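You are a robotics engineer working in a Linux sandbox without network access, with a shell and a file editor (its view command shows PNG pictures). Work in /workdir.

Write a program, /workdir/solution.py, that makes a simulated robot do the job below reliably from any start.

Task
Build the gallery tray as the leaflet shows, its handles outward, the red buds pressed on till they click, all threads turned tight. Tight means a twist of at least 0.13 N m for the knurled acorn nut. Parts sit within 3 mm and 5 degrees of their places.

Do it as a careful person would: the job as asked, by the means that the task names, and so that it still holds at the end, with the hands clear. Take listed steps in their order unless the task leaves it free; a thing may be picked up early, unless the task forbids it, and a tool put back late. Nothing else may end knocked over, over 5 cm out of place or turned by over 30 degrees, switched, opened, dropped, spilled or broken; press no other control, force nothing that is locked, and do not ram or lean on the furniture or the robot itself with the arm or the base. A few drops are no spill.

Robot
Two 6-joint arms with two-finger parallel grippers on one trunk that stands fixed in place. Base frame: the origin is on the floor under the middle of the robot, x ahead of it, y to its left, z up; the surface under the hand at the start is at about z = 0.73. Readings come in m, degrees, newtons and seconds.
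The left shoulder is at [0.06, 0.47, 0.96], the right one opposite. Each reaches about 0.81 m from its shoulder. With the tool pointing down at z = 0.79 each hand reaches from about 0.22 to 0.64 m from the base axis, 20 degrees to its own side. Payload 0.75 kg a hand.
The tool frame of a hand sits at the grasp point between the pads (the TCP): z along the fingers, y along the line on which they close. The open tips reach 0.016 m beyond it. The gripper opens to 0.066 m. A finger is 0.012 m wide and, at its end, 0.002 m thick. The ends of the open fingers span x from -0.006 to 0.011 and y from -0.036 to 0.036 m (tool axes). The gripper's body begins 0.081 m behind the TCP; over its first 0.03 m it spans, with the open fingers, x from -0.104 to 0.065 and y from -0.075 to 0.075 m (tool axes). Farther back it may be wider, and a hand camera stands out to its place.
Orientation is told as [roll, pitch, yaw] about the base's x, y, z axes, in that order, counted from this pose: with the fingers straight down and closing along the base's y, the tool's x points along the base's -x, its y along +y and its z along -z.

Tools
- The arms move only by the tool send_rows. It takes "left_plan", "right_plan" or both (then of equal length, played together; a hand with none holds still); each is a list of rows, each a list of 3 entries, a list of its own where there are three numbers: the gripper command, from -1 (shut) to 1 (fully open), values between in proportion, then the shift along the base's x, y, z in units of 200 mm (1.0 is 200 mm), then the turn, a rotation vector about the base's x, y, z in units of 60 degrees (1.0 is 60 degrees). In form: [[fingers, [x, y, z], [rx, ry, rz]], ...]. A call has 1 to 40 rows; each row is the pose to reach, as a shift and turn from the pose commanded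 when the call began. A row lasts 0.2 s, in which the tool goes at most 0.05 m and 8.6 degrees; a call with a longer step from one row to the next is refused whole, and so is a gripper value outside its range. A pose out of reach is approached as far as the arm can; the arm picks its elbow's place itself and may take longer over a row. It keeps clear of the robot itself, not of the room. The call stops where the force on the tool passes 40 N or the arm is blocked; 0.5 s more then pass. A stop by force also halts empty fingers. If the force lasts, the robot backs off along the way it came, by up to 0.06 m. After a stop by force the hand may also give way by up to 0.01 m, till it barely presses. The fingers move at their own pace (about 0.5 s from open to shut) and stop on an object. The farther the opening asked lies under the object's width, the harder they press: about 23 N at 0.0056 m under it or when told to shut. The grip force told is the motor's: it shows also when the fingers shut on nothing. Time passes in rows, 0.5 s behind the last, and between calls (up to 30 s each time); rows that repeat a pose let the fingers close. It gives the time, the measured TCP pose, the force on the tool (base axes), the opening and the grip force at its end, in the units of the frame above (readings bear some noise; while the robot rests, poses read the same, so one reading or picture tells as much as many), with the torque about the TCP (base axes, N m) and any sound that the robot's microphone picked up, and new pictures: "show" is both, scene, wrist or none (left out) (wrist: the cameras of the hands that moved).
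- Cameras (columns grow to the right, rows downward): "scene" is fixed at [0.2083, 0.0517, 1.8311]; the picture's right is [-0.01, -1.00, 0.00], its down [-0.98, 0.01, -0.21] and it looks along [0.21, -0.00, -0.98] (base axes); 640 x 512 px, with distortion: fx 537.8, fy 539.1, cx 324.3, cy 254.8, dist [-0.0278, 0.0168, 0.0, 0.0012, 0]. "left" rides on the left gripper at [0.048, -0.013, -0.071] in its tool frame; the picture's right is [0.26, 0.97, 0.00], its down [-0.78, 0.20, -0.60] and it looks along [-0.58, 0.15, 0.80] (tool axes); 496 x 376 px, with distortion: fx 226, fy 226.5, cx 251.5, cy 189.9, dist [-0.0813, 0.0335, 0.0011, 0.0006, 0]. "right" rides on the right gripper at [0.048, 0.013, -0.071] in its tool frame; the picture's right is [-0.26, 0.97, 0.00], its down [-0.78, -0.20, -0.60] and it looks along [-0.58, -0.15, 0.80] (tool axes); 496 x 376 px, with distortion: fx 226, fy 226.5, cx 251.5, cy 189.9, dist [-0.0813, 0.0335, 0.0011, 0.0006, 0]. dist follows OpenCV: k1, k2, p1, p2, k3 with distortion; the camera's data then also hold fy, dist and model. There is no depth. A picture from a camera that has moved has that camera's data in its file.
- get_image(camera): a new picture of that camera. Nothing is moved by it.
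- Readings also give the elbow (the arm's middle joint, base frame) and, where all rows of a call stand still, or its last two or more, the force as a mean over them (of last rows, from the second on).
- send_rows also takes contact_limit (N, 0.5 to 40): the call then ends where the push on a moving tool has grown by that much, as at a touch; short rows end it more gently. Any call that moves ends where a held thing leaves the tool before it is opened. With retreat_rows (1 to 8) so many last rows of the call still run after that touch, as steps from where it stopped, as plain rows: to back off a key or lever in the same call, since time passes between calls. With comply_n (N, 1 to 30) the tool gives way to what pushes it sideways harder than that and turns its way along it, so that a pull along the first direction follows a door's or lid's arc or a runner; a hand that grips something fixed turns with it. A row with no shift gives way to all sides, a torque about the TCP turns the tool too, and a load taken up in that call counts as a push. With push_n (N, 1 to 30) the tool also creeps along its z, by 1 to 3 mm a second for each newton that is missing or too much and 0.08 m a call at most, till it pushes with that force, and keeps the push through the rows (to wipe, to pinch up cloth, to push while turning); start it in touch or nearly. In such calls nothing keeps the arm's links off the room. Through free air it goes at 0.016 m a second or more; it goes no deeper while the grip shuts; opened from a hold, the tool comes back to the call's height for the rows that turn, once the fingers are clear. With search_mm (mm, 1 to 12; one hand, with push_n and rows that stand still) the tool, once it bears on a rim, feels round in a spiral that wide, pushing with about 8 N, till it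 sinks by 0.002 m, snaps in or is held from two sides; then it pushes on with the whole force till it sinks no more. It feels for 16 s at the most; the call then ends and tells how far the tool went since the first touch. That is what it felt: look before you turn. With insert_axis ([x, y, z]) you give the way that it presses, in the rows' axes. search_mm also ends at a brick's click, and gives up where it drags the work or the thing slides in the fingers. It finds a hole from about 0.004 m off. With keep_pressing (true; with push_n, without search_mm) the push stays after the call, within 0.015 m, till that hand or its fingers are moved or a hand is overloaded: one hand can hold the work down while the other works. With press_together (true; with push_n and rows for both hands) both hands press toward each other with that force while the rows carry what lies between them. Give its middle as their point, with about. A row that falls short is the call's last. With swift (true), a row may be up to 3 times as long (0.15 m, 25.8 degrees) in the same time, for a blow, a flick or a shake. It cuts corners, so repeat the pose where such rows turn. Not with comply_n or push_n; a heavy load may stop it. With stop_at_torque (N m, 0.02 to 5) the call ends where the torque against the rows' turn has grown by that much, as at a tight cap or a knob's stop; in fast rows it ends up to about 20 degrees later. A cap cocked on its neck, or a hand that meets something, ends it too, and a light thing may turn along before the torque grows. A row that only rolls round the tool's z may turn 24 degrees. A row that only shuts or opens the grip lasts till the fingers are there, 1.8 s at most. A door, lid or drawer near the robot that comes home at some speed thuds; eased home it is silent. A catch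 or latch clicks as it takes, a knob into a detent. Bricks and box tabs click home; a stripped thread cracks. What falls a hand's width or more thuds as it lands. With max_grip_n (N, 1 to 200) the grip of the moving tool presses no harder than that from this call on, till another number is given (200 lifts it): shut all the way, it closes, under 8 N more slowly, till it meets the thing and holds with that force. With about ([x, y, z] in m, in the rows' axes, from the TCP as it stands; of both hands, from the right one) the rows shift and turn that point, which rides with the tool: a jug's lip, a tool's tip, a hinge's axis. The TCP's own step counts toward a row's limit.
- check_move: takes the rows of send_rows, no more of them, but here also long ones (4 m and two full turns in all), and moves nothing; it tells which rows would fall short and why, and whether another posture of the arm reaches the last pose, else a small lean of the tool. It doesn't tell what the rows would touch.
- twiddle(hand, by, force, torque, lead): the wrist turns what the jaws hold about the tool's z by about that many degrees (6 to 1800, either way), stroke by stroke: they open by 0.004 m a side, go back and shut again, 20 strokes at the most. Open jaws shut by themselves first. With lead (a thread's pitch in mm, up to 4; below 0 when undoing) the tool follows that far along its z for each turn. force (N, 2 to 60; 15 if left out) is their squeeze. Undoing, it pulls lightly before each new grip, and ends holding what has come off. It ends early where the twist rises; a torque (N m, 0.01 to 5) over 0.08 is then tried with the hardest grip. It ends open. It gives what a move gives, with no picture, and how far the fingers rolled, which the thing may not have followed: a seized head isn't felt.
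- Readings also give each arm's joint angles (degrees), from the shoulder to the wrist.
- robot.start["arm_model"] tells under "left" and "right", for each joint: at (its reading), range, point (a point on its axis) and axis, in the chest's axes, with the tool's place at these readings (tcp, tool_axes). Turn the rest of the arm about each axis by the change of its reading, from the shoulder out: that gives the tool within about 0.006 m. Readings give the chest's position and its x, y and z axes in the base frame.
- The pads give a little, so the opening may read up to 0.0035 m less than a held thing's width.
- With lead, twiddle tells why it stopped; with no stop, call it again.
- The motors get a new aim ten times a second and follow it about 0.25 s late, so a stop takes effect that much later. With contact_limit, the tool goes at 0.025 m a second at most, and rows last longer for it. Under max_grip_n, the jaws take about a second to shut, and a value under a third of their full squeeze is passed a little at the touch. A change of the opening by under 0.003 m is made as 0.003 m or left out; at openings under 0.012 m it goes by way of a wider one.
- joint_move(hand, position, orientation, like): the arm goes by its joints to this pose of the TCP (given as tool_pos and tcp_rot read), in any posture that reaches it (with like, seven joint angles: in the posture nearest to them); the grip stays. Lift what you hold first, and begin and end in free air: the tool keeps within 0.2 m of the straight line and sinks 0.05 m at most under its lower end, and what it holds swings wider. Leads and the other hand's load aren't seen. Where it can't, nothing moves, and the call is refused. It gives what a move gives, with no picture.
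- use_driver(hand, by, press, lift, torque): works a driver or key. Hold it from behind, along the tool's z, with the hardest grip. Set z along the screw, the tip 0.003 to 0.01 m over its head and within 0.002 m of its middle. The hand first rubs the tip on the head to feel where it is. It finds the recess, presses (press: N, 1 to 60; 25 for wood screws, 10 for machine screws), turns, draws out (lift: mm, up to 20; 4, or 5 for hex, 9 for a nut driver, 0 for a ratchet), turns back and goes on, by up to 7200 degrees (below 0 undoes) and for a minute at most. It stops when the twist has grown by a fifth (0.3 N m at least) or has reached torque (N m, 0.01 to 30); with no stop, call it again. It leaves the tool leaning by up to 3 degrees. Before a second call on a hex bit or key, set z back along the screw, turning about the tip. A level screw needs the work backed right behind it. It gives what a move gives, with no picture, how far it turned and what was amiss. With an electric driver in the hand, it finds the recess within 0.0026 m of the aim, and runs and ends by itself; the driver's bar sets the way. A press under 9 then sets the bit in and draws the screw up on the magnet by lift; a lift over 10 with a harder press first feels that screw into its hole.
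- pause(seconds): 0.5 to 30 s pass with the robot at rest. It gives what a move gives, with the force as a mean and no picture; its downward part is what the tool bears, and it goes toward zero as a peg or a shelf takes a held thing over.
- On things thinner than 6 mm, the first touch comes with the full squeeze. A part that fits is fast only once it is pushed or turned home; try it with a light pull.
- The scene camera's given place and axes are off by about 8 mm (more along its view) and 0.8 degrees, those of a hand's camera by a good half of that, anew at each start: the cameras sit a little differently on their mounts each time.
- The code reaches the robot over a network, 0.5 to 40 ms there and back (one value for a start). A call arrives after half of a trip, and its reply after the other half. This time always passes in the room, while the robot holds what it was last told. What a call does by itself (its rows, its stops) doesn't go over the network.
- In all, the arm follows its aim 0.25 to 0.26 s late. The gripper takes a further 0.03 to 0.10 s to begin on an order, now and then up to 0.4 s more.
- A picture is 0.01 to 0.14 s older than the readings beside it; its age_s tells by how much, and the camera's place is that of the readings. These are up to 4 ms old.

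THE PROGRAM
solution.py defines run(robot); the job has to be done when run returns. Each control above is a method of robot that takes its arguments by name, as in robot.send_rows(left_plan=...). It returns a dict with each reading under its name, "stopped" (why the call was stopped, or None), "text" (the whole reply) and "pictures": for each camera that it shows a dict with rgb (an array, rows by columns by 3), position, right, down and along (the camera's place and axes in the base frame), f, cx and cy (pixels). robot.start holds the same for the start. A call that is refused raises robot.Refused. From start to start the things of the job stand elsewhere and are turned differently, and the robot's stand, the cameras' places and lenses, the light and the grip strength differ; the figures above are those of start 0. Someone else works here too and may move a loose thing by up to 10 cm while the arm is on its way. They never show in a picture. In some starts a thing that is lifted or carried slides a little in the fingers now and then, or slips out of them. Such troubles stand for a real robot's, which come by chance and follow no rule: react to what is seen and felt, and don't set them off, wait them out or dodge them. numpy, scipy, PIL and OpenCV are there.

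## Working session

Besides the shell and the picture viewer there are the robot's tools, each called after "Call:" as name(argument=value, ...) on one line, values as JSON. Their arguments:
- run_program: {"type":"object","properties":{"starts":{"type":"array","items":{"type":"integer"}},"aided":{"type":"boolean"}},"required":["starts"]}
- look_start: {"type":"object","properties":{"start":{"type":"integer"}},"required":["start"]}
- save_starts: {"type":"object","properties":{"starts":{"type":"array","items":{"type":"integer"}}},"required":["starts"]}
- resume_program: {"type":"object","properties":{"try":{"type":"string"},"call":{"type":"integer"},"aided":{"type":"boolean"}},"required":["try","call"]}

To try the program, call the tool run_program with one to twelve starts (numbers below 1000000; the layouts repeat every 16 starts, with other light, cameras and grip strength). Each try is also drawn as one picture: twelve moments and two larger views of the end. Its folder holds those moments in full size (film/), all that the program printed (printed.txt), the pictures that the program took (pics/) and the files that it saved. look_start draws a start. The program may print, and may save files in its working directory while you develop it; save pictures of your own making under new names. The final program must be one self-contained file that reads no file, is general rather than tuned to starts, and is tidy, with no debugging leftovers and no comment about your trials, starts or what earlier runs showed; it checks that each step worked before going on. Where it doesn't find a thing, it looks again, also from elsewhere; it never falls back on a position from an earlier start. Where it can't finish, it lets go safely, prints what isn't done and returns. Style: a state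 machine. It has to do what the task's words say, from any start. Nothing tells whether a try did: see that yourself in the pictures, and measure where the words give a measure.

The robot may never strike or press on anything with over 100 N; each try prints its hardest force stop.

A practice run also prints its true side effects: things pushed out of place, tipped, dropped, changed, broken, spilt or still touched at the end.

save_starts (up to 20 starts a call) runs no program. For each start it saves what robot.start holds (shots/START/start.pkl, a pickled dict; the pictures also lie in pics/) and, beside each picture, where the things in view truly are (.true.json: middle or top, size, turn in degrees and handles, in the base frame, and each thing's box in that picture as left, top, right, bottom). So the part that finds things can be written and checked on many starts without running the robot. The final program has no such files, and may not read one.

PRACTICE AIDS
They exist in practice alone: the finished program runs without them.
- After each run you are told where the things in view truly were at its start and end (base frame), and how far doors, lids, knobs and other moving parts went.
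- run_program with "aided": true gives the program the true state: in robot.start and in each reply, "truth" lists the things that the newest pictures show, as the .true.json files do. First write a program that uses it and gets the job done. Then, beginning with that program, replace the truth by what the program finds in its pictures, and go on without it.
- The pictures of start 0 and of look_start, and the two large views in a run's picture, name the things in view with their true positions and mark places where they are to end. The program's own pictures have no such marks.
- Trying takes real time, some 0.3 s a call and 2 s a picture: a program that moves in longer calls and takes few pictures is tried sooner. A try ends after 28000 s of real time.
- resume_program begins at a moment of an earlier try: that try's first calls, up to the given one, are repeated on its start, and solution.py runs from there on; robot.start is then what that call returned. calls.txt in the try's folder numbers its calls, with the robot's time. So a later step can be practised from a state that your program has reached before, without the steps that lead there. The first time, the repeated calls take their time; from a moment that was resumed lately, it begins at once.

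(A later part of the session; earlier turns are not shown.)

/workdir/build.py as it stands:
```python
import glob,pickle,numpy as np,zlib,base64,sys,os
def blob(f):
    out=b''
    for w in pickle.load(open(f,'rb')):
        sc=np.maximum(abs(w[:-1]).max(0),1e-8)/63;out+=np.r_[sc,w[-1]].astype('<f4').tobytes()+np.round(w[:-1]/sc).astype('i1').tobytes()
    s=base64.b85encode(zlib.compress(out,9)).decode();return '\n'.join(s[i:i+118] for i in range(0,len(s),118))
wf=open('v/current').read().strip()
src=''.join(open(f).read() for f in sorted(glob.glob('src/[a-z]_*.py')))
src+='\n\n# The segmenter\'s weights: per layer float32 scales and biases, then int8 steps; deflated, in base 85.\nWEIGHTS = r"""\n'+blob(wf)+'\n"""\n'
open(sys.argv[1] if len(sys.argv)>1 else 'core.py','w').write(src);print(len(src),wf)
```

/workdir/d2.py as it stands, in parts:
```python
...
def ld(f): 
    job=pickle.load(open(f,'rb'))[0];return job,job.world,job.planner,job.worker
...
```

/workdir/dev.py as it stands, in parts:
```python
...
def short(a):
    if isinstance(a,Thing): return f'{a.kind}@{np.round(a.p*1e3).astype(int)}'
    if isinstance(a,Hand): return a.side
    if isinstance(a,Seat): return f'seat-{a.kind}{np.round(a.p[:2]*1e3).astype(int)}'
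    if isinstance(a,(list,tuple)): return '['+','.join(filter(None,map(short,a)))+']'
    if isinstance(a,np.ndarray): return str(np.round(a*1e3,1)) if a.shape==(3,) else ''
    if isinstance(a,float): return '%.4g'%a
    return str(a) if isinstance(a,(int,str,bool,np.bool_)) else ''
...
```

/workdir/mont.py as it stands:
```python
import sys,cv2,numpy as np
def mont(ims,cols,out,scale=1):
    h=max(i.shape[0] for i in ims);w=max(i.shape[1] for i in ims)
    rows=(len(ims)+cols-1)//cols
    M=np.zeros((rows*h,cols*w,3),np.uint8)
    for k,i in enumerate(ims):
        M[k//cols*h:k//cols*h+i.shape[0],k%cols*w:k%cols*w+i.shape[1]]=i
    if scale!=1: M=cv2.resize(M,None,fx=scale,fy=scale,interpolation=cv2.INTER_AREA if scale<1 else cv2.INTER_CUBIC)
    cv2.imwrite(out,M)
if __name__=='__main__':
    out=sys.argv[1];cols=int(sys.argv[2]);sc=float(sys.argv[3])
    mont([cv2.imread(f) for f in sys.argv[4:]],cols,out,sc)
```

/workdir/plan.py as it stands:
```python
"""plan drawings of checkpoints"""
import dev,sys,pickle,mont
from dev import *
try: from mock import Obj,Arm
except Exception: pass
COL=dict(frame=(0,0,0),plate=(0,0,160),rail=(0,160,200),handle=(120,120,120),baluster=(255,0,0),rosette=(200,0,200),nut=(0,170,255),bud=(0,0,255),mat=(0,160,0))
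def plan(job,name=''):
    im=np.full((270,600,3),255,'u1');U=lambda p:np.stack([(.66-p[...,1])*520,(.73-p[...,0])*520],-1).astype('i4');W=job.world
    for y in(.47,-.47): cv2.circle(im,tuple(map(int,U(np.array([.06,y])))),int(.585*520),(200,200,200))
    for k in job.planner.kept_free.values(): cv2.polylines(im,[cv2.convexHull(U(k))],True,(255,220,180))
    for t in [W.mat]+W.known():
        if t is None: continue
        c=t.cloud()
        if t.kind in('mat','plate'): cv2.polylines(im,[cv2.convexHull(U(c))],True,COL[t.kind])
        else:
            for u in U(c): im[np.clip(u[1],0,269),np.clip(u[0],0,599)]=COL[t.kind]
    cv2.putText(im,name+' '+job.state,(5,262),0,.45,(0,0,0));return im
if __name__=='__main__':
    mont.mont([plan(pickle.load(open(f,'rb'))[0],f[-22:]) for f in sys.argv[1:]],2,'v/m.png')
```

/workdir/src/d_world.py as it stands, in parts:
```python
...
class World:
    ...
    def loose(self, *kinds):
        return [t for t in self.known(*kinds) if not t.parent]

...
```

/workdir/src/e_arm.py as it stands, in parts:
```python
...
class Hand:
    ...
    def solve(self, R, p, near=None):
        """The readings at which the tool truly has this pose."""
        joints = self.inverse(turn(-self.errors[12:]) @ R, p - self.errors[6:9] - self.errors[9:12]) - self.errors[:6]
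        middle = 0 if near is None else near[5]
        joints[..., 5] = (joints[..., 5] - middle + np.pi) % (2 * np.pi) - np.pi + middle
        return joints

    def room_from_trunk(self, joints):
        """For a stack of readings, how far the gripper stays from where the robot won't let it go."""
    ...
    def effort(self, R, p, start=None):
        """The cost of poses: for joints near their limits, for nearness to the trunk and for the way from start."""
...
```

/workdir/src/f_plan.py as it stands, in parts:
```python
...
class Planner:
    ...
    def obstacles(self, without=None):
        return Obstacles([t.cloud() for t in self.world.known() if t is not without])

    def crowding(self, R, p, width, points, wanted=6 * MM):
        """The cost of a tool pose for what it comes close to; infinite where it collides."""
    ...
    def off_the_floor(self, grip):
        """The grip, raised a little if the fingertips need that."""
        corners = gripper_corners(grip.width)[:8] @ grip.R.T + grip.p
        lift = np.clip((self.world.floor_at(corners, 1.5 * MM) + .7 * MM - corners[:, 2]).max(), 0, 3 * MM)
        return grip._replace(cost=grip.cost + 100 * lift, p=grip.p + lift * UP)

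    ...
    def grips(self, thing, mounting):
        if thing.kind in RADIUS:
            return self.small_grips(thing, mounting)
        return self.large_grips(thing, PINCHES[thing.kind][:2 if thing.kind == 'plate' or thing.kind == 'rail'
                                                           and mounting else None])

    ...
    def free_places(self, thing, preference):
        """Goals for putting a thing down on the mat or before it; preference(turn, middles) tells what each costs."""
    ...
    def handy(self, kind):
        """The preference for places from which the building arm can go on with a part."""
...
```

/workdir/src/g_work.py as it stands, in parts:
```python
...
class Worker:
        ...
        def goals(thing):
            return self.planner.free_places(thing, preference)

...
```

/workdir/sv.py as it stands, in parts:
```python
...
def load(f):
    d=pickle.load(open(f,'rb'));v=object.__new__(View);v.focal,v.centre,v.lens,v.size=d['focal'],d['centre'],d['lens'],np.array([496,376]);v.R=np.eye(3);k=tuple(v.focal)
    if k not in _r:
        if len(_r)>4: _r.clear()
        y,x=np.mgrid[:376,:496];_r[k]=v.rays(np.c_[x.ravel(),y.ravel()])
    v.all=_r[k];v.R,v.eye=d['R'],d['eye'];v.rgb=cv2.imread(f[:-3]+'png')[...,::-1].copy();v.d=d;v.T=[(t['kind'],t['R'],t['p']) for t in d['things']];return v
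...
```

```bash
cd /workdir; cat d2.py; for s in 40 42; do grep -n "SETBACK" runs/035_start$s/trace.txt | cut -c1-130 | head -8; ls runs/035_start$s/ck | tr '\n' ' ' | cut -c1-400; echo; done
```

```text
from dev import *
import glob,__main__
class Obj: pass
class Arm: pass
__main__.Obj,__main__.Arm=Obj,Arm
def ld(f): 
    job=pickle.load(open(f,'rb'))[0];return job,job.world,job.planner,job.worker
if __name__=='__main__':
  for f in sys.argv[1:]:
    job,W,P,w=ld(f);t=W.known('plate')[0];h=w.left;goals=P.seat_goals(w.frame,job.open_seats('plate'));ob=P.obstacles(t)
    print(f,short(w.frame),heading(w.frame.R[:,0])/DEG,short(t),'effort',P.plate_effort(*w.frame.pose()))
    for g in P.grips(t,True):
        e=h.effort(g.R,g.p)
        if e==np.inf: continue
        out=[]
        for d in(1,12,23):
            R,p=drooped(*t.pose(),g.pad,d);Rs,ps,_=goals.tool_poses(g.R.T@R,(p-g.p)@g.R);k=np.argmin(P.span(ps))
            out.append('%.1f q%s/%d c%.1f'%(P.best_goal(h,g.R.T@R,(p-g.p)@g.R,g.hold,goals,h.solve(g.R,g.p),ob)[0],np.round(h.solve(Rs[k],ps[k])/DEG).astype(int)[1:],h.solve(Rs[k],ps[k]+goals.rise*UP)[2]/DEG,P.crowding(Rs[k],ps[k],g.hold+.006,ob.points,.001)))
        print(short(g.pad),'%.1f %.1f %.1f'%(g.cost,e,P.crowding(g.R,P.off_the_floor(g).p,g.width,ob.points)),out)
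123:  83  147.8     SETBACK stopped in row 1 (left hand): the force on the tool passed its limit at 40 N (the readings are from af
386: 282  433.0       SETBACK the baluster is not where it was
396: 284  435.6       SETBACK there is no way to take the baluster
406: 286  438.2       SETBACK there is no way to take the baluster
416: 288  440.8       SETBACK there is no way to take the baluster
426: 290  443.4       SETBACK there is no way to take the baluster
436: 292  445.9       SETBACK there is no way to take the baluster
446: 294  448.4       SETBACK there is no way to take the baluster
0000.pkl 0044.pkl 0057.pkl 0074.pkl 0085.pkl 0124.pkl 0147.pkl 0189.pkl 0214.pkl 0238.pkl 0268.pkl 0284.pkl 0286.pkl 0288.pkl 0290.pkl 0292.pkl 0294.pkl 0296.pkl 0298.pkl 0300.pkl 0302.pkl 0304.pkl s0083.pkl s0282.pkl s0284.pkl s0286.pkl s0288.pkl s0290.pkl s0292.pkl s0294.pkl s0296.pkl s0298.pkl s0300.pkl s0302.pkl 

165: 119  239.5     SETBACK the frame slipped out of the fingers
466: 321  524.6       SETBACK there is no way to take the baluster
476: 323  527.7       SETBACK there is no way to take the baluster
486: 325  529.9       SETBACK there is no way to take the baluster
496: 327  532.1       SETBACK there is no way to take the baluster
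506: 329  534.3       SETBACK there is no way to take the baluster
516: 331  536.5       SETBACK there is no way to take the baluster
526: 333  538.7       SETBACK there is no way to take the baluster
0000.pkl 0068.pkl 0082.pkl 0095.pkl 0108.pkl 0121.pkl 0144.pkl 0181.pkl 0201.pkl 0221.pkl 0242.pkl 0264.pkl 0288.pkl 0311.pkl 0323.pkl 0325.pkl 0327.pkl 0329.pkl 0331.pkl 0333.pkl 0335.pkl 0337.pkl 0339.pkl 0341.pkl 0343.pkl s0119.pkl s0321.pkl s0323.pkl s0325.pkl s0327.pkl s0329.pkl s0331.pkl s0333.pkl s0335.pkl s0337.pkl s0339.pkl s0341.pkl 
```

```bash
cd /workdir; cat > /tmp/c.py <<'E'
from d2 import *
for f in ('runs/035_start40/ck/0288.pkl','runs/035_start42/ck/0325.pkl'):
    job,W,P,w=ld(f);h=w.left
    print('mat',short(W.mat.p),'frame',short(w.frame),[short(t) for t in W.loose()])
    for t in W.loose('baluster'):
        print(short(t),t.R[:,2].round(2),t.failures);ob=P.obstacles(t);goals=P.free_places(t,P.handy('baluster'));print(len(goals.costs),goals.least)
        for g in P.grips(t,False):
            e=h.effort(g.R[None],g.p[None])[0];q=h.solve(g.R,g.p)
            if g.width>g.hold+.012 or g.hold>.02:
                g=P.off_the_floor(g);print('  z',g.R[:,2].round(2),'e %.1f %.1f'%(e,h.effort(g.R[None],g.p[None]+.1*UP)[0]),'room %.0f'%(h.room_from_trunk(q[None])[0]*1e3),'c %.1f'%P.crowding(g.R,g.p,g.width,ob.points),np.round(q/DEG).astype(int)) if abs(round(g.R[0,2]*100))in(0,31,59,30,58) else 0
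E
python /tmp/c.py; rm -f v/m.png; python plan.py runs/035_start40/ck/0288.pkl runs/035_start42/ck/0325.pkl
```

```text
mat [474.5  46.5 739.8] frame frame@[486 333 740] ['rail@[ 539 -251  747]', 'frame@[486 333 740]', 'handle@[ 360 -316  740]', 'handle@[368 405 740]', 'bud@[364 265 749]', 'nut@[ 330 -227  750]', 'nut@[269 -33 739]', 'nut@[303 -11 750]', 'nut@[ 387 -238  749]', 'rosette@[ 308 -137  738]', 'rosette@[403 -89 740]', 'bud@[ 369 -162  749]', 'baluster@[387 312 740]']
baluster@[387 312 740] [-0. -0.  1.] 2
1008 0.1361092467164636
  z [ 0.  0. -1.] e 0.0 0.0 room 120 c inf [ 25  26 116   2  40 -68]
  z [ 0.   0.2 -1. ] e 0.0 0.0 room 120 c inf [ 32  30 110 -13  51 -51]
  z [ 0.  -0.2 -1. ] e 0.0 0.0 room 121 c inf [ 18  25 120  27  35 -96]
  z [ 0.   0.4 -0.9] e 0.0 0.0 room 120 c inf [ 37  36 104 -21  62 -42]
  z [ 0.  -0.4 -0.9] e 0.0 0.0 room 122 c inf [  11   26  123   50   38 -122]
  z [ 0.   0.6 -0.8] e 0.0 0.0 room 120 c inf [ 40  41  98 -26  71 -37]
  z [ 0.  -0.6 -0.8] e 0.0 0.0 room 124 c inf [   6   29  124   63   44 -140]
  z [ 0.   0.7 -0.7] e 0.0 0.0 room 120 c inf [ 42  46  93 -29  80 -34]
  z [ 0.  -0.7 -0.7] e 0.0 0.0 room 125 c inf [   1   32  124   71   51 -151]
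  z [ 0.  0. -1.] e 0.0 0.0 room 123 c inf [ 25  26 115   2  41 -53]
  z [ 0.  0. -1.] e 0.0 0.0 room 128 c inf [ 25  27 115   2  41 -39]
  z [ 0.  0. -1.] e 0.0 0.0 room 136 c inf [ 25  27 115   2  41 -24]
  z [-0.3  0.3 -0.9] e 0.0 0.0 room 148 c inf [ 29  41  92  -5  75 -16]
  z [ 0.3 -0.3 -0.9] e 0.5 0.0 room 108 c inf [  19   21  135   84   13 -109]
  z [ 0.  0. -1.] e 0.0 0.0 room 143 c inf [ 25  27 115   2  41  -9]
  z [ 0.  0. -1.] e 0.0 0.0 room 140 c inf [ 24  27 115   2  41   6]
  z [ 0.  0. -1.] e 0.0 0.0 room 139 c inf [ 24  27 115   2  41  21]
  z [-0.6  0.  -0.8] e 0.0 0.0 room 155 c inf [18 47 84 13 86 10]
  z [ 0.6 -0.  -0.8] e 0.3 0.0 room 65 c inf [  36   23  139 -115   25  146]
  z [ 0.  0. -1.] e 0.0 0.0 room 139 c inf [ 24  26 115   2  41  36]
  z [ 0.  0. -1.] e 0.0 0.0 room 142 c inf [ 24  26 116   2  41  50]
  z [ 0.  0. -1.] e 0.0 0.0 room 137 c inf [ 24  26 116   2  40  65]
  z [-0.3 -0.3 -0.9] e 0.0 0.0 room 152 c inf [ 12  35 106  28  60  36]
  z [ 0.3  0.3 -0.9] e 0.0 0.0 room 107 c inf [ 38  27 121 -42  41 116]
  z [ 0.  0. -1.] e 0.0 0.0 room 129 c inf [ 24  26 116   2  40  80]
  z [ 0.  0. -1.] e 0.0 0.0 room 123 c inf [ 24  26 116   2  40  95]
  z [ 0.  0. -1.] e 0.0 0.0 room 120 c inf [ 24  26 117   2  40 110]
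  z [-0.  -0.2 -1. ] e 0.0 0.0 room 121 c inf [ 16  25 121  27  35  82]
  z [ 0.   0.2 -1. ] e 0.0 0.0 room 120 c inf [ 31  30 111 -13  51 129]
  z [-0.  -0.4 -0.9] e 0.0 0.0 room 122 c inf [ 10  26 123  50  38  56]
  z [ 0.   0.4 -0.9] e 0.0 0.0 room 120 c inf [ 36  34 105 -22  62 138]
  z [-0.  -0.6 -0.8] e 0.0 0.0 room 124 c inf [  4  30 124  63  44  39]
  z [ 0.   0.6 -0.8] e 0.0 0.0 room 120 c inf [ 39  39  99 -26  71 142]
  z [-0.  -0.7 -0.7] e 0.0 0.0 room 125 c inf [  0  33 123  71  51  28]
  z [ 0.   0.7 -0.7] e 0.0 0.0 room 120 c inf [ 42  44  94 -30  80 145]
  z [ 0.  0. -1.] e 0.0 0.0 room 120 c inf [ 24  26 117   2  40 125]
  z [ 0.  0. -1.] e 0.0 0.0 room 123 c inf [ 24  26 117   2  40 141]
  z [ 0.  0. -1.] e 0.1 0.1 room 129 c inf [ 24  26 117   2  40 156]
  z [ 0.3 -0.3 -0.9] e 0.5 0.0 room 103 c inf [ 18  21 136  92  13  62]
  z [-0.3  0.3 -0.9] e 0.3 0.3 room 142 c inf [ 28  39  94  -5  74 164]
  z [ 0.  0. -1.] e inf inf room 138 c inf [ 24  26 117   2  40 171]
  z [ 0.  0. -1.] e inf inf room 138 c inf [  25   26  117    2   40 -174]
  z [ 0.  0. -1.] e 0.2 0.2 room 138 c inf [  25   26  117    2   40 -159]
  z [ 0.6 -0.  -0.8] e 0.4 0.0 room 54 c inf [  37   23  140 -118   26  -30]
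  z [-0.6  0.  -0.8] e inf 0.5 room 147 c inf [  18   46   86   14   85 -170]
  z [ 0.  0. -1.] e 0.0 0.0 room 138 c inf [  25   26  117    2   40 -144]
  z [ 0.  0. -1.] e 0.0 0.0 room 139 c inf [  25   26  117    2   40 -128]
  z [ 0.  0. -1.] e 0.0 0.0 room 131 c inf [  25   26  117    2   40 -113]
  z [ 0.3  0.3 -0.9] e 0.0 0.0 room 102 c inf [ 40  27 121 -42  41 -62]
  z [-0.3 -0.3 -0.9] e 0.0 0.0 room 146 c inf [  13   34  107   29   59 -143]
  z [ 0.  0. -1.] e 0.0 0.0 room 125 c inf [ 25  26 116   2  40 -98]
  z [ 0.  0. -1.] e 0.0 0.0 room 121 c inf [ 25  26 116   2  40 -83]
mat [474.   46.4 740. ] frame frame@[511 333 740] ['rail@[ 538 -242  747]', 'frame@[511 333 740]', 'handle@[346 433 740]', 'handle@[ 374 -371  740]', 'nut@[ 355 -237  749]', 'nut@[ 362 -141  749]', 'nut@[355  48 748]', 'rosette@[402 -89 740]', 'bud@[368 -91 748]', 'bud@[397 285 740]', 'baluster@[271 271 732]', 'nut@[ 410 -230  747]']
baluster@[271 271 732] [ 1.  -0.  -0.2] 2
9072 0.02622663369521992
  z [ 0.6 -0.  -0.8] e inf inf room -58 c inf [  62   27  147 -106   32  174]
  z [ 0.3 -0.  -0.9] e inf 0.0 room -12 c inf [ 50  22 141 -67  13 122]
  z [ 0.  0. -1.] e 0.1 0.0 room 34 c inf [ 41  23 132   2  23  45]
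  z [-0.3  0.  -0.9] e 0.0 0.0 room 52 c inf [ 34  30 120  17  44  27]
  z [-0.6  0.  -0.8] e 0.0 0.0 room 54 c inf [ 29  40 107  21  64  21]
  z [-0.6  0.  -0.8] e 0.2 0.0 room 47 c inf [  29   39  109   21   64 -159]
  z [-0.3  0.  -0.9] e 0.0 0.0 room 43 c inf [  34   29  122   17   43 -153]
  z [ 0.  0. -1.] e 0.1 0.0 room 32 c inf [  42   23  133    2   22 -133]
  z [ 0.3 -0.  -0.9] e inf 0.0 room -22 c inf [ 52  22 142 -70  13 -53]
  z [ 0.6 -0.  -0.8] e inf inf room -65 c inf [  64   29  147 -107   33   -3]
  z [ 0.  0. -1.] e 0.1 0.0 room 15 c inf [ 42  23 132   2  23 -43]
  z [ 0.   0.2 -1. ] e 0.1 0.0 room 13 c inf [ 48  28 124 -12  38 -25]
  z [-0.  -0.2 -1. ] e 0.4 0.0 room 18 c inf [ 34  22 138  48  14 -95]
  z [ 0.   0.4 -0.9] e 0.1 0.0 room 12 c inf [ 52  34 116 -17  51 -18]
  z [-0.  -0.4 -0.9] e 0.2 0.0 room 17 c inf [  26   24  142   89   21 -143]
  z [ 0.  0. -1.] e 0.1 0.0 room 15 c inf [ 40  23 133   2  22 135]
  z [-0.  -0.2 -1. ] e 0.4 0.0 room 18 c inf [ 32  22 139  50  14  81]
  z [ 0.   0.2 -1. ] e 0.1 0.0 room 13 c inf [ 47  27 125 -13  37 155]
  z [-0.  -0.4 -0.9] e 0.2 0.0 room 17 c inf [ 24  24 143  90  22  33]
  z [ 0.   0.4 -0.9] e 0.3 0.1 room 12 c inf [ 52  33 117 -17  51 162]
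```

```bash
cd /workdir; ./tt 035_start40 268 288 150; ./tt 035_start42 311 324 150; grep -n "baluster@\[2[678]" runs/035_start42/trace.txt | grep "add\|forget" | cut -c1-120 | head; grep -n "balu" runs/035_start40/printed.txt | head -20 | cut -c1-200
```

```text
 268 392.7 look l 268 plat:0.89/162 rail:0.69/54 fram:0.85/14 | frame[0.1 2.2 0.1]t0/0
 268 392.7 ===== baluster
 268 392.7 transfer [[baluster@[269 266 741]]]
 268 392.7 grasp [baluster@[269 266 741],[left,right]]
 270 401.0 go l 2 [289.7 269.6 785.8] miss [0.4 0.4 5.1] [2. -0.7 -0.9] op29.6 Fz2
 271 401.0 add baluster@[389 312 740] t10
 271 401.0 look l 271 plat:0.85/106 balu:0.38/60X/s21 | 
 272 405.8 go l 3 [315.8 232.9 851.1] miss [4.6 -0.4 6. ] [1.1 -1.9 -1.1] op65.5 Fz1
 273 405.8 look l 273 fing*:0.36/55X plat:0.93/245 fram:0.52/46 balu:0.15/16X balu:0.42/58X | frame[0.3 1.4 0.4]t0/0
 274 410.4 go l 2 [285.9 263.5 774.6] miss [2. -0.1 6.6] [1.5 -1.1 -1.1] op29.6 Fz3
 275 410.4 look l 275 plat:0.96/94 balu:0.37/91X/s20 | 
 276 415.0 go l 3 [306.1 304. 851.3] miss [1.6 1.2 4.7] [2.2 0.7 -0.7] op65.5 Fz1
 277 415.0 look l 277 fing*:0.30/53X plat:0.92/211 balu:0.45/21X balu:0.28/26X | 
 279 425.6 go l 2 [282.7 263.3 775.6] miss [1.3 2.8 5.7] [0.1 0.4 -0.3] op29.6 Fz2
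 280 425.6 look l 280 balu:0.34/97X | 
 281 433.0 go l 3 [283.4 259.8 852.4] miss [3.5 0.4 6.2] [1.2 -1.9 -0.8] op65.5 Fz2
 282 433.0 look l 282 plat:0.82/260 fram:0.27/46X balu:0.30/25X balu:0.37/63X | frame[0.4 1.5 0.1]t0/0
 282 433.0 forget [baluster@[266 264 739]]
 282 433.0 SETBACK the baluster is not where it was
 283 434.1 fingers [0.066] -> 65.5
 284 435.6 go l 1 [287.4 260.7 899.8] miss [5.5 1. 5.9] [1.2 -1.7 0. ] op65.5 Fz-3
 284 435.6 ===== baluster
 284 435.6 transfer [[baluster@[387 312 740]]]
 284 435.6 grasp [baluster@[387 312 740],[left,right]]
 284 435.6 SETBACK there is no way to take the baluster
 285 437.2 fingers [0.066] -> 65.5
 286 438.2 go l 1 [292.9 261.5 911.2] miss [5.3 1.1 4.8] [0.9 -1.6 -0.5] op65.5 Fz-4
 286 438.2 ===== baluster
 286 438.2 transfer [[baluster@[387 312 740]]]
 286 438.2 grasp [baluster@[387 312 740],[left,right]]
 286 438.2 SETBACK there is no way to take the baluster
 287 439.9 fingers [0.066] -> 65.5
 288 440.8 go l 1 [298.5 262.3 921.4] miss [5.3 0.6 5.3] [1.1 -1.6 -0.5] op65.5 Fz-4
 288 440.8 ===== baluster
 288 440.8 transfer [[baluster@[387 312 740]]]
 288 440.8 grasp [baluster@[387 312 740],[left,right]]
 288 440.8 SETBACK there is no way to take the baluster
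 311 504.5 look l 311 plat:0.82/404 fram:0.49/91X balu:0.35/28X | frame[-1.1 1.7 0.2]t0/0
 311 504.5 ===== baluster
 311 504.5 transfer [[baluster@[267 271 736]]]
 311 504.5 grasp [baluster@[267 271 736],[left,right]]
 312 510.9 go l 2 [284.9 269.4 773.9] miss [0.4 -0.7 0.2] [-0.5 0.2 -0.2] op29.6 Fz2
 313 510.9 forget [rosette@[289 164 730]]
 313 510.9 look l 313 rose:0.31/69X | 
 314 515.8 go l 3 [277.2 269.9 771.3] miss [-1. 0.9 0.7] [-0.2 -0.2 -0.1] op29.6 Fz2
 315 515.8 add rosette@[288 160 728] t0
 315 515.8 look l 315 balu:0.40/93X/s29 | 
 316 518.3 go l 1 [274.4 267.4 852.4] miss [-0.5 -0. 0.5] [0.1 -0.1 0.1] op65.5 Fz-2
 317 518.3 look l 317 fing*:0.27/51X hand:0.50/32X balu:0.47/44X | 
 318 520.9 go l 1 [276.1 269.9 771.2] miss [0.4 0.2 0.1] [0.1 -0.2 -0. ] op29.6 Fz2
 319 520.9 look l 319 balu:0.43/94X | 
 320 524.6 go l 3 [277.6 264.5 852.4] miss [-0.5 -1.2 -0.5] [0.1 0.2 -0. ] op65.5 Fz2
 321 524.6 forget [rosette@[289 161 730]]
 321 524.6 look l 321 rose:0.10/19X | 
 321 524.6 SETBACK there is no way to take the baluster
 322 525.9 fingers [0.066] -> 65.5
 323 527.7 go l 1 [276.7 263.7 899.7] miss [-0.2 -0.3 -0.3] [0.2 0.2 -0. ] op65.5 Fz-4
 323 527.7 ===== baluster
 323 527.7 transfer [[baluster@[271 271 732]]]
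 323 527.7 grasp [baluster@[271 271 732],[left,right]]
 323 527.7 SETBACK there is no way to take the baluster
 324 529.0 fingers [0.066] -> 65.5
56:  36   66.8   add baluster@[272 269 739] t87
3:Setback in step "baluster": the baluster is not where it was.
5:Setback in step "baluster": there is no way to take the baluster.
7:Setback in step "baluster": there is no way to take the baluster.
9:Setback in step "baluster": there is no way to take the baluster.
11:Setback in step "baluster": there is no way to take the baluster.
13:Setback in step "baluster": there is no way to take the baluster.
15:Setback in step "baluster": there is no way to take the baluster.
17:Setback in step "baluster": there is no way to take the baluster.
19:Setback in step "baluster": there is no way to take the baluster.
21:Setback in step "baluster": there is no way to take the baluster.
23:Setback in step "baluster": there is no way to take the baluster.
26:state baluster calls 304 sim 461s real 985s cpu 41s setbacks 12
```

```bash
cd /workdir; cat > tru.py <<'E'
"""tru.py run n [name]: truth stored with snapshot n"""
import pickle,sys,numpy as np
d=pickle.load(open(f'runs/{sys.argv[1]}/snap/{int(sys.argv[2]):04d}.pkl','rb'))
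for u in d['truth']:
    if len(sys.argv)<4 or sys.argv[3] in u['name']: print(u['name'],np.round(np.array(u['centre'])*1e3).astype(int),u['tilt'],u.get('yaw',u.get('turn')))
E
ls runs/035_start40/snap | tail -8 | tr '\n' ' '; python tru.py 035_start40 282 balu; ls runs/035_start42/snap | tail -4| tr '\n' ' '; python tru.py 035_start42 321 balu; cat sv.py | head -30
```

```text
0275.pkl 0275.png 0277.pkl 0277.png 0280.pkl 0280.png 0282.pkl 0282.png baluster [434 222 780] 0 23.0
baluster [281 261 738] 90 -95.0
baluster [385 311 756] 9 143.0
baluster [525 216 780] 0 -176.0
baluster [414 335 780] 0 154.0
baluster [447 446 780] 0 132.0
0319.pkl 0319.png 0321.pkl 0321.png baluster [287 270 738] 90 90.0
baluster [470 445 780] 0 98.0
baluster [559 443 780] 0 -162.0
baluster [555 218 780] 0 10.0
baluster [464 221 780] 0 160.0
"""sv.py run n... : snapshots with the believed outlines, and the CNN's labels"""
from dev import *
import mont,glob,types
PAL=np.array([[0,0,0],[60,60,60],[0,90,0],[255,220,150],[160,120,60],[255,0,255],[120,40,40],[255,140,0],[255,255,0],[150,150,0],[180,220,255],[70,100,160],[0,200,200],[0,0,255],[255,255,255],[255,170,200],[150,70,120],[0,255,0],[0,140,90],[200,255,120],[255,0,0],[130,0,60],[90,0,160]],'u1')
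_r={}
def load(f):
    d=pickle.load(open(f,'rb'));v=object.__new__(View);v.focal,v.centre,v.lens,v.size=d['focal'],d['centre'],d['lens'],np.array([496,376]);v.R=np.eye(3);k=tuple(v.focal)
    if k not in _r:
        if len(_r)>4: _r.clear()
        y,x=np.mgrid[:376,:496];_r[k]=v.rays(np.c_[x.ravel(),y.ravel()])
    v.all=_r[k];v.R,v.eye=d['R'],d['eye'];v.rgb=cv2.imread(f[:-3]+'png')[...,::-1].copy();v.d=d;v.T=[(t['kind'],t['R'],t['p']) for t in d['things']];return v
def edges(rgb,L,s=1):
    im=cv2.resize(rgb,None,fx=s,fy=s,interpolation=cv2.INTER_CUBIC);L=cv2.resize(L,None,fx=s,fy=s,interpolation=0);e=np.zeros(L.shape,bool);e[1:]|=L[1:]!=L[:-1];e[:,1:]|=L[:,1:]!=L[:,:-1]
    im[e]=(im[e]*.4+np.array([0,255,255])*.6).astype('u1');return im
if __name__=='__main__':
    run=sys.argv[1];mode=os.environ.get('M','oc');ims=[];seg=Segmenter();z=int(os.environ.get('Z',1))
    for n in sys.argv[2:]:
        r,n=n.split(':') if ':' in n else (run,n)
        v=load(f'runs/{r}/snap/{int(n):04d}.pkl');L=cast(v.T,v.eye,v.all@v.R.T)[1].reshape(376,496).astype('u1')
        for m in mode:
            im=edges(v.rgb,L,z) if m=='o' else cv2.resize(v.rgb,None,fx=z,fy=z,interpolation=cv2.INTER_CUBIC) if m=='r' else PAL[cv2.resize(seg(v.rgb),None,fx=2*z,fy=2*z).argmax(2)]
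            if 'C' in os.environ: a,b,c,d=[int(x)*z for x in os.environ['C'].split(',')];im=im[b:d,a:c]
            im=im[...,::-1].copy();cv2.putText(im,n,(3,14),0,.5,(255,255,255));ims.append(im)
    mont.mont(ims,int(os.environ.get('W',4 if len(mode)==2 else 3)),'v/m.png')
```

```bash
cd /workdir; echo v/w4.pkl > v/current; cat v/current; python build.py; rm -f v/m.png; M=oc W=4 python sv.py 035_start40 271 280 035_start42:315 035_start42:319; tail -2 v/w5.log
```

```text
v/w4.pkl
433079 v/w4.pkl
672 0.1 [0.5718 0.7903] 203 [94 46 40 24]
1014 0.15 [0.5662 0.7904] 224 [105  61  39  20]
```

View /workdir/v/m.png

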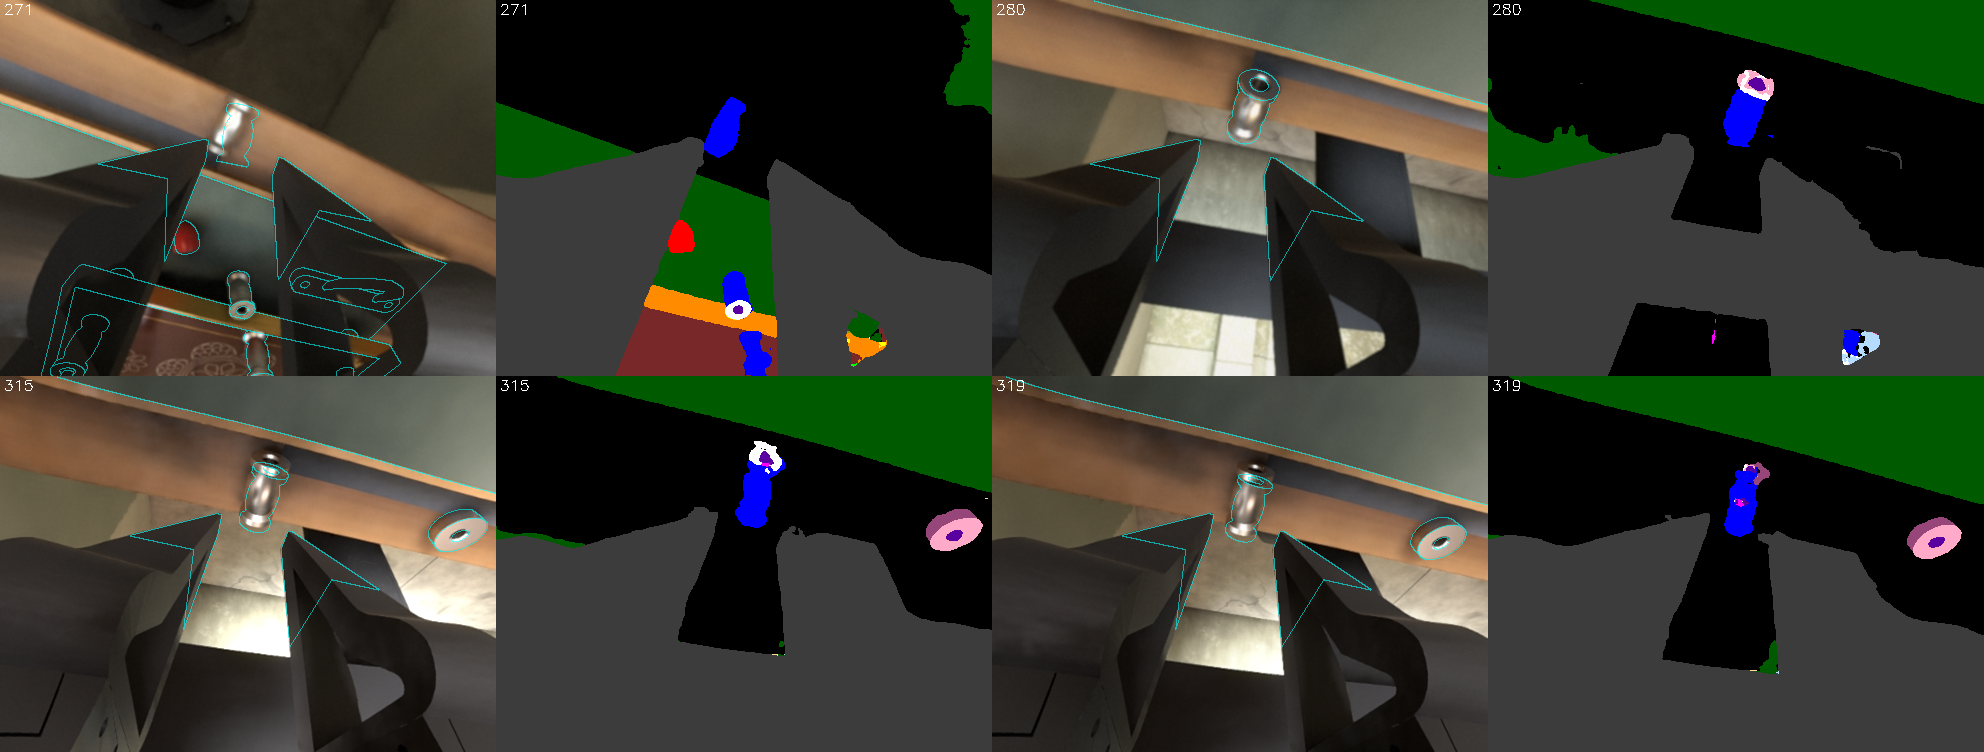

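```bash
cd /workdir; cat src/c_view.py
```

```text
# ---------------------------------------------------------------- pictures

class Segmenter:
    """A small U-net that scores every second pixel of a hand camera's picture for each class."""

    WIDTHS = (24, 40, 56, 72)
    DOWN_BLOCKS = (1, 1, 1, 3)
    UP_BLOCKS = (1, 2, 2)

    def __init__(self):
        widths, sizes = self.WIDTHS, [(4, 3, self.WIDTHS[0])]
        for stage, width in enumerate(widths):
            sizes += [(2, widths[stage - 1], width)] * (stage > 0) + [(3, width, width)] * self.DOWN_BLOCKS[stage]
        for stage in (2, 1, 0):
            sizes += [(1, widths[stage + 1], widths[stage])]
            sizes += [(3, widths[stage], widths[stage])] * self.UP_BLOCKS[stage]
        sizes += [(1, widths[0], 32), (1, 32, HOLE + 1)]
        data, at, self.layers = zlib.decompress(base64.b85decode(''.join(WEIGHTS.split()))), 0, []
        for size, inputs, outputs in sizes:
            scale, bias = np.frombuffer(data, '<f4', 2 * outputs, at).reshape(2, -1)
            steps = np.frombuffer(data, 'i1', size * size * inputs * outputs, at + 8 * outputs)
            at += 8 * outputs + len(steps)
            self.layers.append((size, steps.reshape(-1, outputs) * scale, bias))

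    def __call__(self, rgb):
        layers = iter(self.layers)

        def convolve(x, rectify=True):
            size, weights, bias = next(layers)
            stride = 2 - size % 2
            margin = (size - stride) // 2
            x = np.pad(np.maximum(x, 0) if rectify else x, ((margin, margin), (margin, margin), (0, 0)))
            windows = np.lib.stride_tricks.sliding_window_view(x, (size, size), (0, 1))[::stride, ::stride]
            rows = windows.transpose(0, 1, 3, 4, 2).reshape(-1, len(weights))
            return (rows @ weights + bias).reshape(*windows.shape[:2], -1)

        height, width = rgb.shape[:2]
        x = convolve(np.pad(rgb, ((0, -height % 16), (0, -width % 16), (0, 0)), 'edge').astype('f4') / 64 - 1.7, False)
        skips = []
        for stage, blocks in enumerate(self.DOWN_BLOCKS):
            if stage:
                x = convolve(x)
            for _ in range(blocks):
                x = x + convolve(x)
            skips.append(x)
        for stage in (2, 1, 0):
            x = convolve(x).repeat(2, 0).repeat(2, 1) + skips[stage]
            for _ in range(self.UP_BLOCKS[stage]):
                x = x + convolve(x)
        return convolve(convolve(x))[:height // 2, :width // 2]


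class Outline:
    """Points on the visible outline of a model, with the class inside each and the picture's normal outward."""

    def __init__(self, points, normals, classes, beyond, weights):
        self.points, self.normals, self.classes, self.beyond, self.weights = points, normals, classes, beyond, weights


class View:
    """One picture of a hand camera as class maps of half its size. R and eye are the camera's believed pose."""

    def __init__(self, hand, picture, scores):
        self.hand, self.joints, self.opening = hand, hand.joints.copy(), hand.opening
        self.focal = np.array([picture['f'], picture.get('fy', picture['f'])])
        self.centre = np.array([picture['cx'], picture['cy']])
        self.lens = np.array(picture.get('dist', np.zeros(5)), float)
        self.size = np.array(picture['rgb'].shape[1::-1])
        scores = np.ascontiguousarray(scores.transpose(2, 0, 1))
        self.labels, top = scores.argmax(0), scores.max(0)
        second = np.where(scores == top, -99, scores).max(0)
        self.margins = (scores - np.where(scores == top, second, top)).reshape(-1, scores.shape[2])
        self.chances = np.exp(np.maximum(scores - top, -30))
        self.chances /= self.chances.sum(0)
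        self.R, self.eye = np.eye(3), np.zeros(3)

    def project(self, points):
        seen = (points - self.eye) @ self.R
        x, y = np.moveaxis(seen[..., :2] / np.maximum(seen[..., 2:], 1e-3), -1, 0)
        r2 = np.minimum(x * x + y * y, 4)
        k1, k2, p1, p2, _ = self.lens
        gain = 1 + r2 * (k1 + r2 * k2)
        return self.centre + self.focal * np.stack([x * gain + 2 * p1 * x * y + p2 * (r2 + 2 * x * x),
                                                    y * gain + 2 * p2 * x * y + p1 * (r2 + 2 * y * y)], -1)

    def rays(self, pixels):
        matrix = np.array([[self.focal[0], 0, self.centre[0]], [0, self.focal[1], self.centre[1]], [0, 0, 1]])
        flat = cv2.undistortPointsIter(np.asarray(pixels, float).reshape(-1, 1, 2), matrix, self.lens, None, None,
                                       (cv2.TERM_CRITERIA_COUNT, 10, 0)).reshape(-1, 2)
        return unit(np.c_[flat, np.ones(len(flat))]) @ self.R.T

    def shows(self, points, border=3):
        pixels, ahead = self.project(points), (points - self.eye) @ self.R[:, 2]
        inside = ((pixels > border) & (pixels < self.size - 1 - border)).all(-1)
        return inside & (ahead > np.maximum(.02, .5 * np.linalg.norm(points - self.eye, axis=-1)))

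    def label_at(self, pixels):
        cells = np.clip((pixels + .5) / 2, 0, self.size // 2 - 1).astype(int)
        return self.labels[cells[..., 1], cells[..., 0]]

    def outline(self, model, others, reach):
        """The part of a model's outline that is in the picture, within reach (m) and hidden by nothing."""
        kind, R, p = model
        edges = [s.outline((self.eye - p) @ R) for s in SHAPES[kind]]
        own = np.concatenate([s.points[e] for s, e in zip(SHAPES[kind], edges)])
        spans = np.concatenate([s.spans[e] for s, e in zip(SHAPES[kind], edges)])
        points = own @ R.T + p
        distance = np.linalg.norm(points - self.eye, axis=1)
        keep = self.shows(points) & (distance < reach)
        if kind.startswith('finger'):
            keep &= own[:, 2] > -12 * MM
        if keep.sum() < 6:
            return None
        own, points, distance = own[keep], points[keep], distance[keep]
        pixels = self.project(points)
        along = (self.project(points + spans[keep] @ R.T / 100) - pixels) * 100
        normals = unit(along[:, ::-1] * [1, -1])
        sides = np.stack([pixels - .5 * normals, pixels + .5 * normals], 1)
        far, classes, which = (a.reshape(-1, 2) for a in cast([model] + others, self.eye, self.rays(sides)))
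        flip = (which[:, 1] == 0) & ((which[:, 0] != 0) | (classes[:, 0] == HOLE) | (far[:, 1] < far[:, 0] - 4 * MM))
        normals[flip], classes[flip], which[flip] = -normals[flip], classes[flip, ::-1], which[flip, ::-1]
        keep = (which[:, 0] == 0) & (classes[:, 0] != classes[:, 1]) & (far.min(1) > distance - 4 * MM)
        if not kind.startswith('finger'):
            keep &= (self.label_at(pixels + 2 * normals) != FINGER) | (which[:, 1] == 0) | (classes[:, 1] == FINGER)
            keep &= self.label_at(pixels - 2 * normals) != FINGER
        if kind == 'mat':
            keep &= (self.label_at(pixels + 2 * normals) <= MAT) & (self.label_at(pixels - 2 * normals) <= MAT)
        weights = np.minimum(np.linalg.norm(along, axis=1) / 3, 1.5)
        if weights[keep].sum() < 5:
            return None
        return Outline(own[keep], normals[keep], classes[keep, 0], classes[keep, 1], weights[keep])

    def borders(self, pixels, outline, reach):
        """How far along each normal, within reach (pixels), the inner class ends; nan where it doesn't."""
        steps = np.arange(-np.ceil(reach.max()), np.ceil(reach.max()) + 1)
        probes = pixels[:, None] + steps[:, None] * outline.normals[:, None]
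        cells = np.clip((probes - .5) / 2, 0, self.size // 2 - 1).astype('f4')
        cells[..., 1] += outline.classes[:, None] * len(self.labels)
        margin = cv2.remap(self.margins, cells, None, cv2.INTER_LINEAR)
        ends = (margin[:, :-1] > 0) & (margin[:, 1:] <= 0)
        offsets = steps[:-1] + margin[:, :-1] / np.maximum(margin[:, :-1] - margin[:, 1:], 1e-6)
        offsets = np.where(ends & (abs(offsets) < reach[:, None]), offsets, np.inf)
        offsets = offsets[np.arange(len(pixels)), abs(offsets).argmin(1)]
        past = pixels + (np.nan_to_num(offsets, posinf=0) + 1.5)[:, None] * outline.normals
        beyond = self.label_at(past)
        covered = (beyond == FINGER) & (outline.beyond != FINGER) & (outline.classes != FINGER)
        covered |= (outline.classes == MAT) & (beyond != OTHER)
        return np.where(np.isfinite(offsets) & ~covered, offsets, np.nan)


class Fit:
    """A model moved, within its doubt (6 x 6), till its outline lies on the borders of the picture's classes.

    share is how much of the outline then agrees, present how much of it shows the model's classes at all,
    strain how far the move goes against the doubt; information and pull describe the measurement.
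    """

    def __init__(self, view, model, doubt, others, reach=.5):
        kind, self.R, self.p = model
        self.shift, self.size, self.share, self.present, self.strain = np.zeros(6), 0., 0., 0., 0.
        self.bare, self.taken = 0., False
        prior = np.diag([0.] * 6 + [1 / .2 ** 2] + [1 / .12 ** 2] * 2)
        prior[:6, :6] = np.linalg.inv(doubt)
        outline, moved = None, np.inf
        for stage in range(8):
            if moved > 1:
                outline, moved = view.outline((kind, self.R, self.p), others, reach), 0
            if outline is None:
                self.size = 0.
                return
            points = outline.points @ self.R.T + self.p
            pixels = view.project(points)
            slope = ((view.project(points + 1e-5 * np.eye(3)[:, None]) - pixels) * outline.normals).sum(-1).T / 1e-5
            J = np.c_[slope, np.cross(points - self.p, slope), np.ones(len(points)), outline.normals]
            spread = np.sqrt(((J[:, :6] @ doubt) * J[:, :6]).sum(1))
            search = np.maximum(np.minimum(3 * spread + 2, 60) * .55 ** stage, 2.5)
            offsets = view.borders(pixels, outline, search)
            found, offsets, step = np.isfinite(offsets), np.nan_to_num(offsets), np.zeros(9)
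            for _ in range(4):
                miss = offsets - J @ step
                weights = found * outline.weights / (.16 * search) ** 2 / (1 + (miss / (.3 * search)) ** 2) / 2
                H, b = J.T @ (J * weights[:, None]), J.T @ (weights * offsets)
                step = np.linalg.solve(H + prior, b - prior[:, :6] @ self.shift)
            b += H[:, :6] @ self.shift
            self.shift += step[:6]
            self.p, self.R = model[2] + self.shift[:3], turn(self.shift[3:]) @ model[1]
            change = abs(J[:, :6] @ step[:6]).max()
            moved += change
            if search.max() <= 2.5 and change < .5:
                break
        self.size = outline.weights.sum()
        self.share = outline.weights @ (found & (abs(offsets - J @ step) < 1.3)) / self.size
        inner = view.label_at(pixels - 1.5 * outline.normals)
        self.present = outline.weights @ np.isin(inner, CLASSES[kind] + [HOLE]) / self.size
        self.bare = outline.weights @ np.isin(inner, (OTHER, MAT)) / self.size
        self.strain = self.shift @ prior[:6, :6] @ self.shift
        blur = H[:6, 6:] @ np.linalg.inv((H + prior)[6:, 6:])
        H, b = H[:6, :6] - blur @ H[6:, :6], b[:6] - blur @ b[6:]
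        floor = np.linalg.inv(np.eye(6) + H @ np.diag([(.08 * MM) ** 2] * 3 + [(.04 * DEG) ** 2] * 3))
        self.information, self.pull = floor @ H, floor @ b
```

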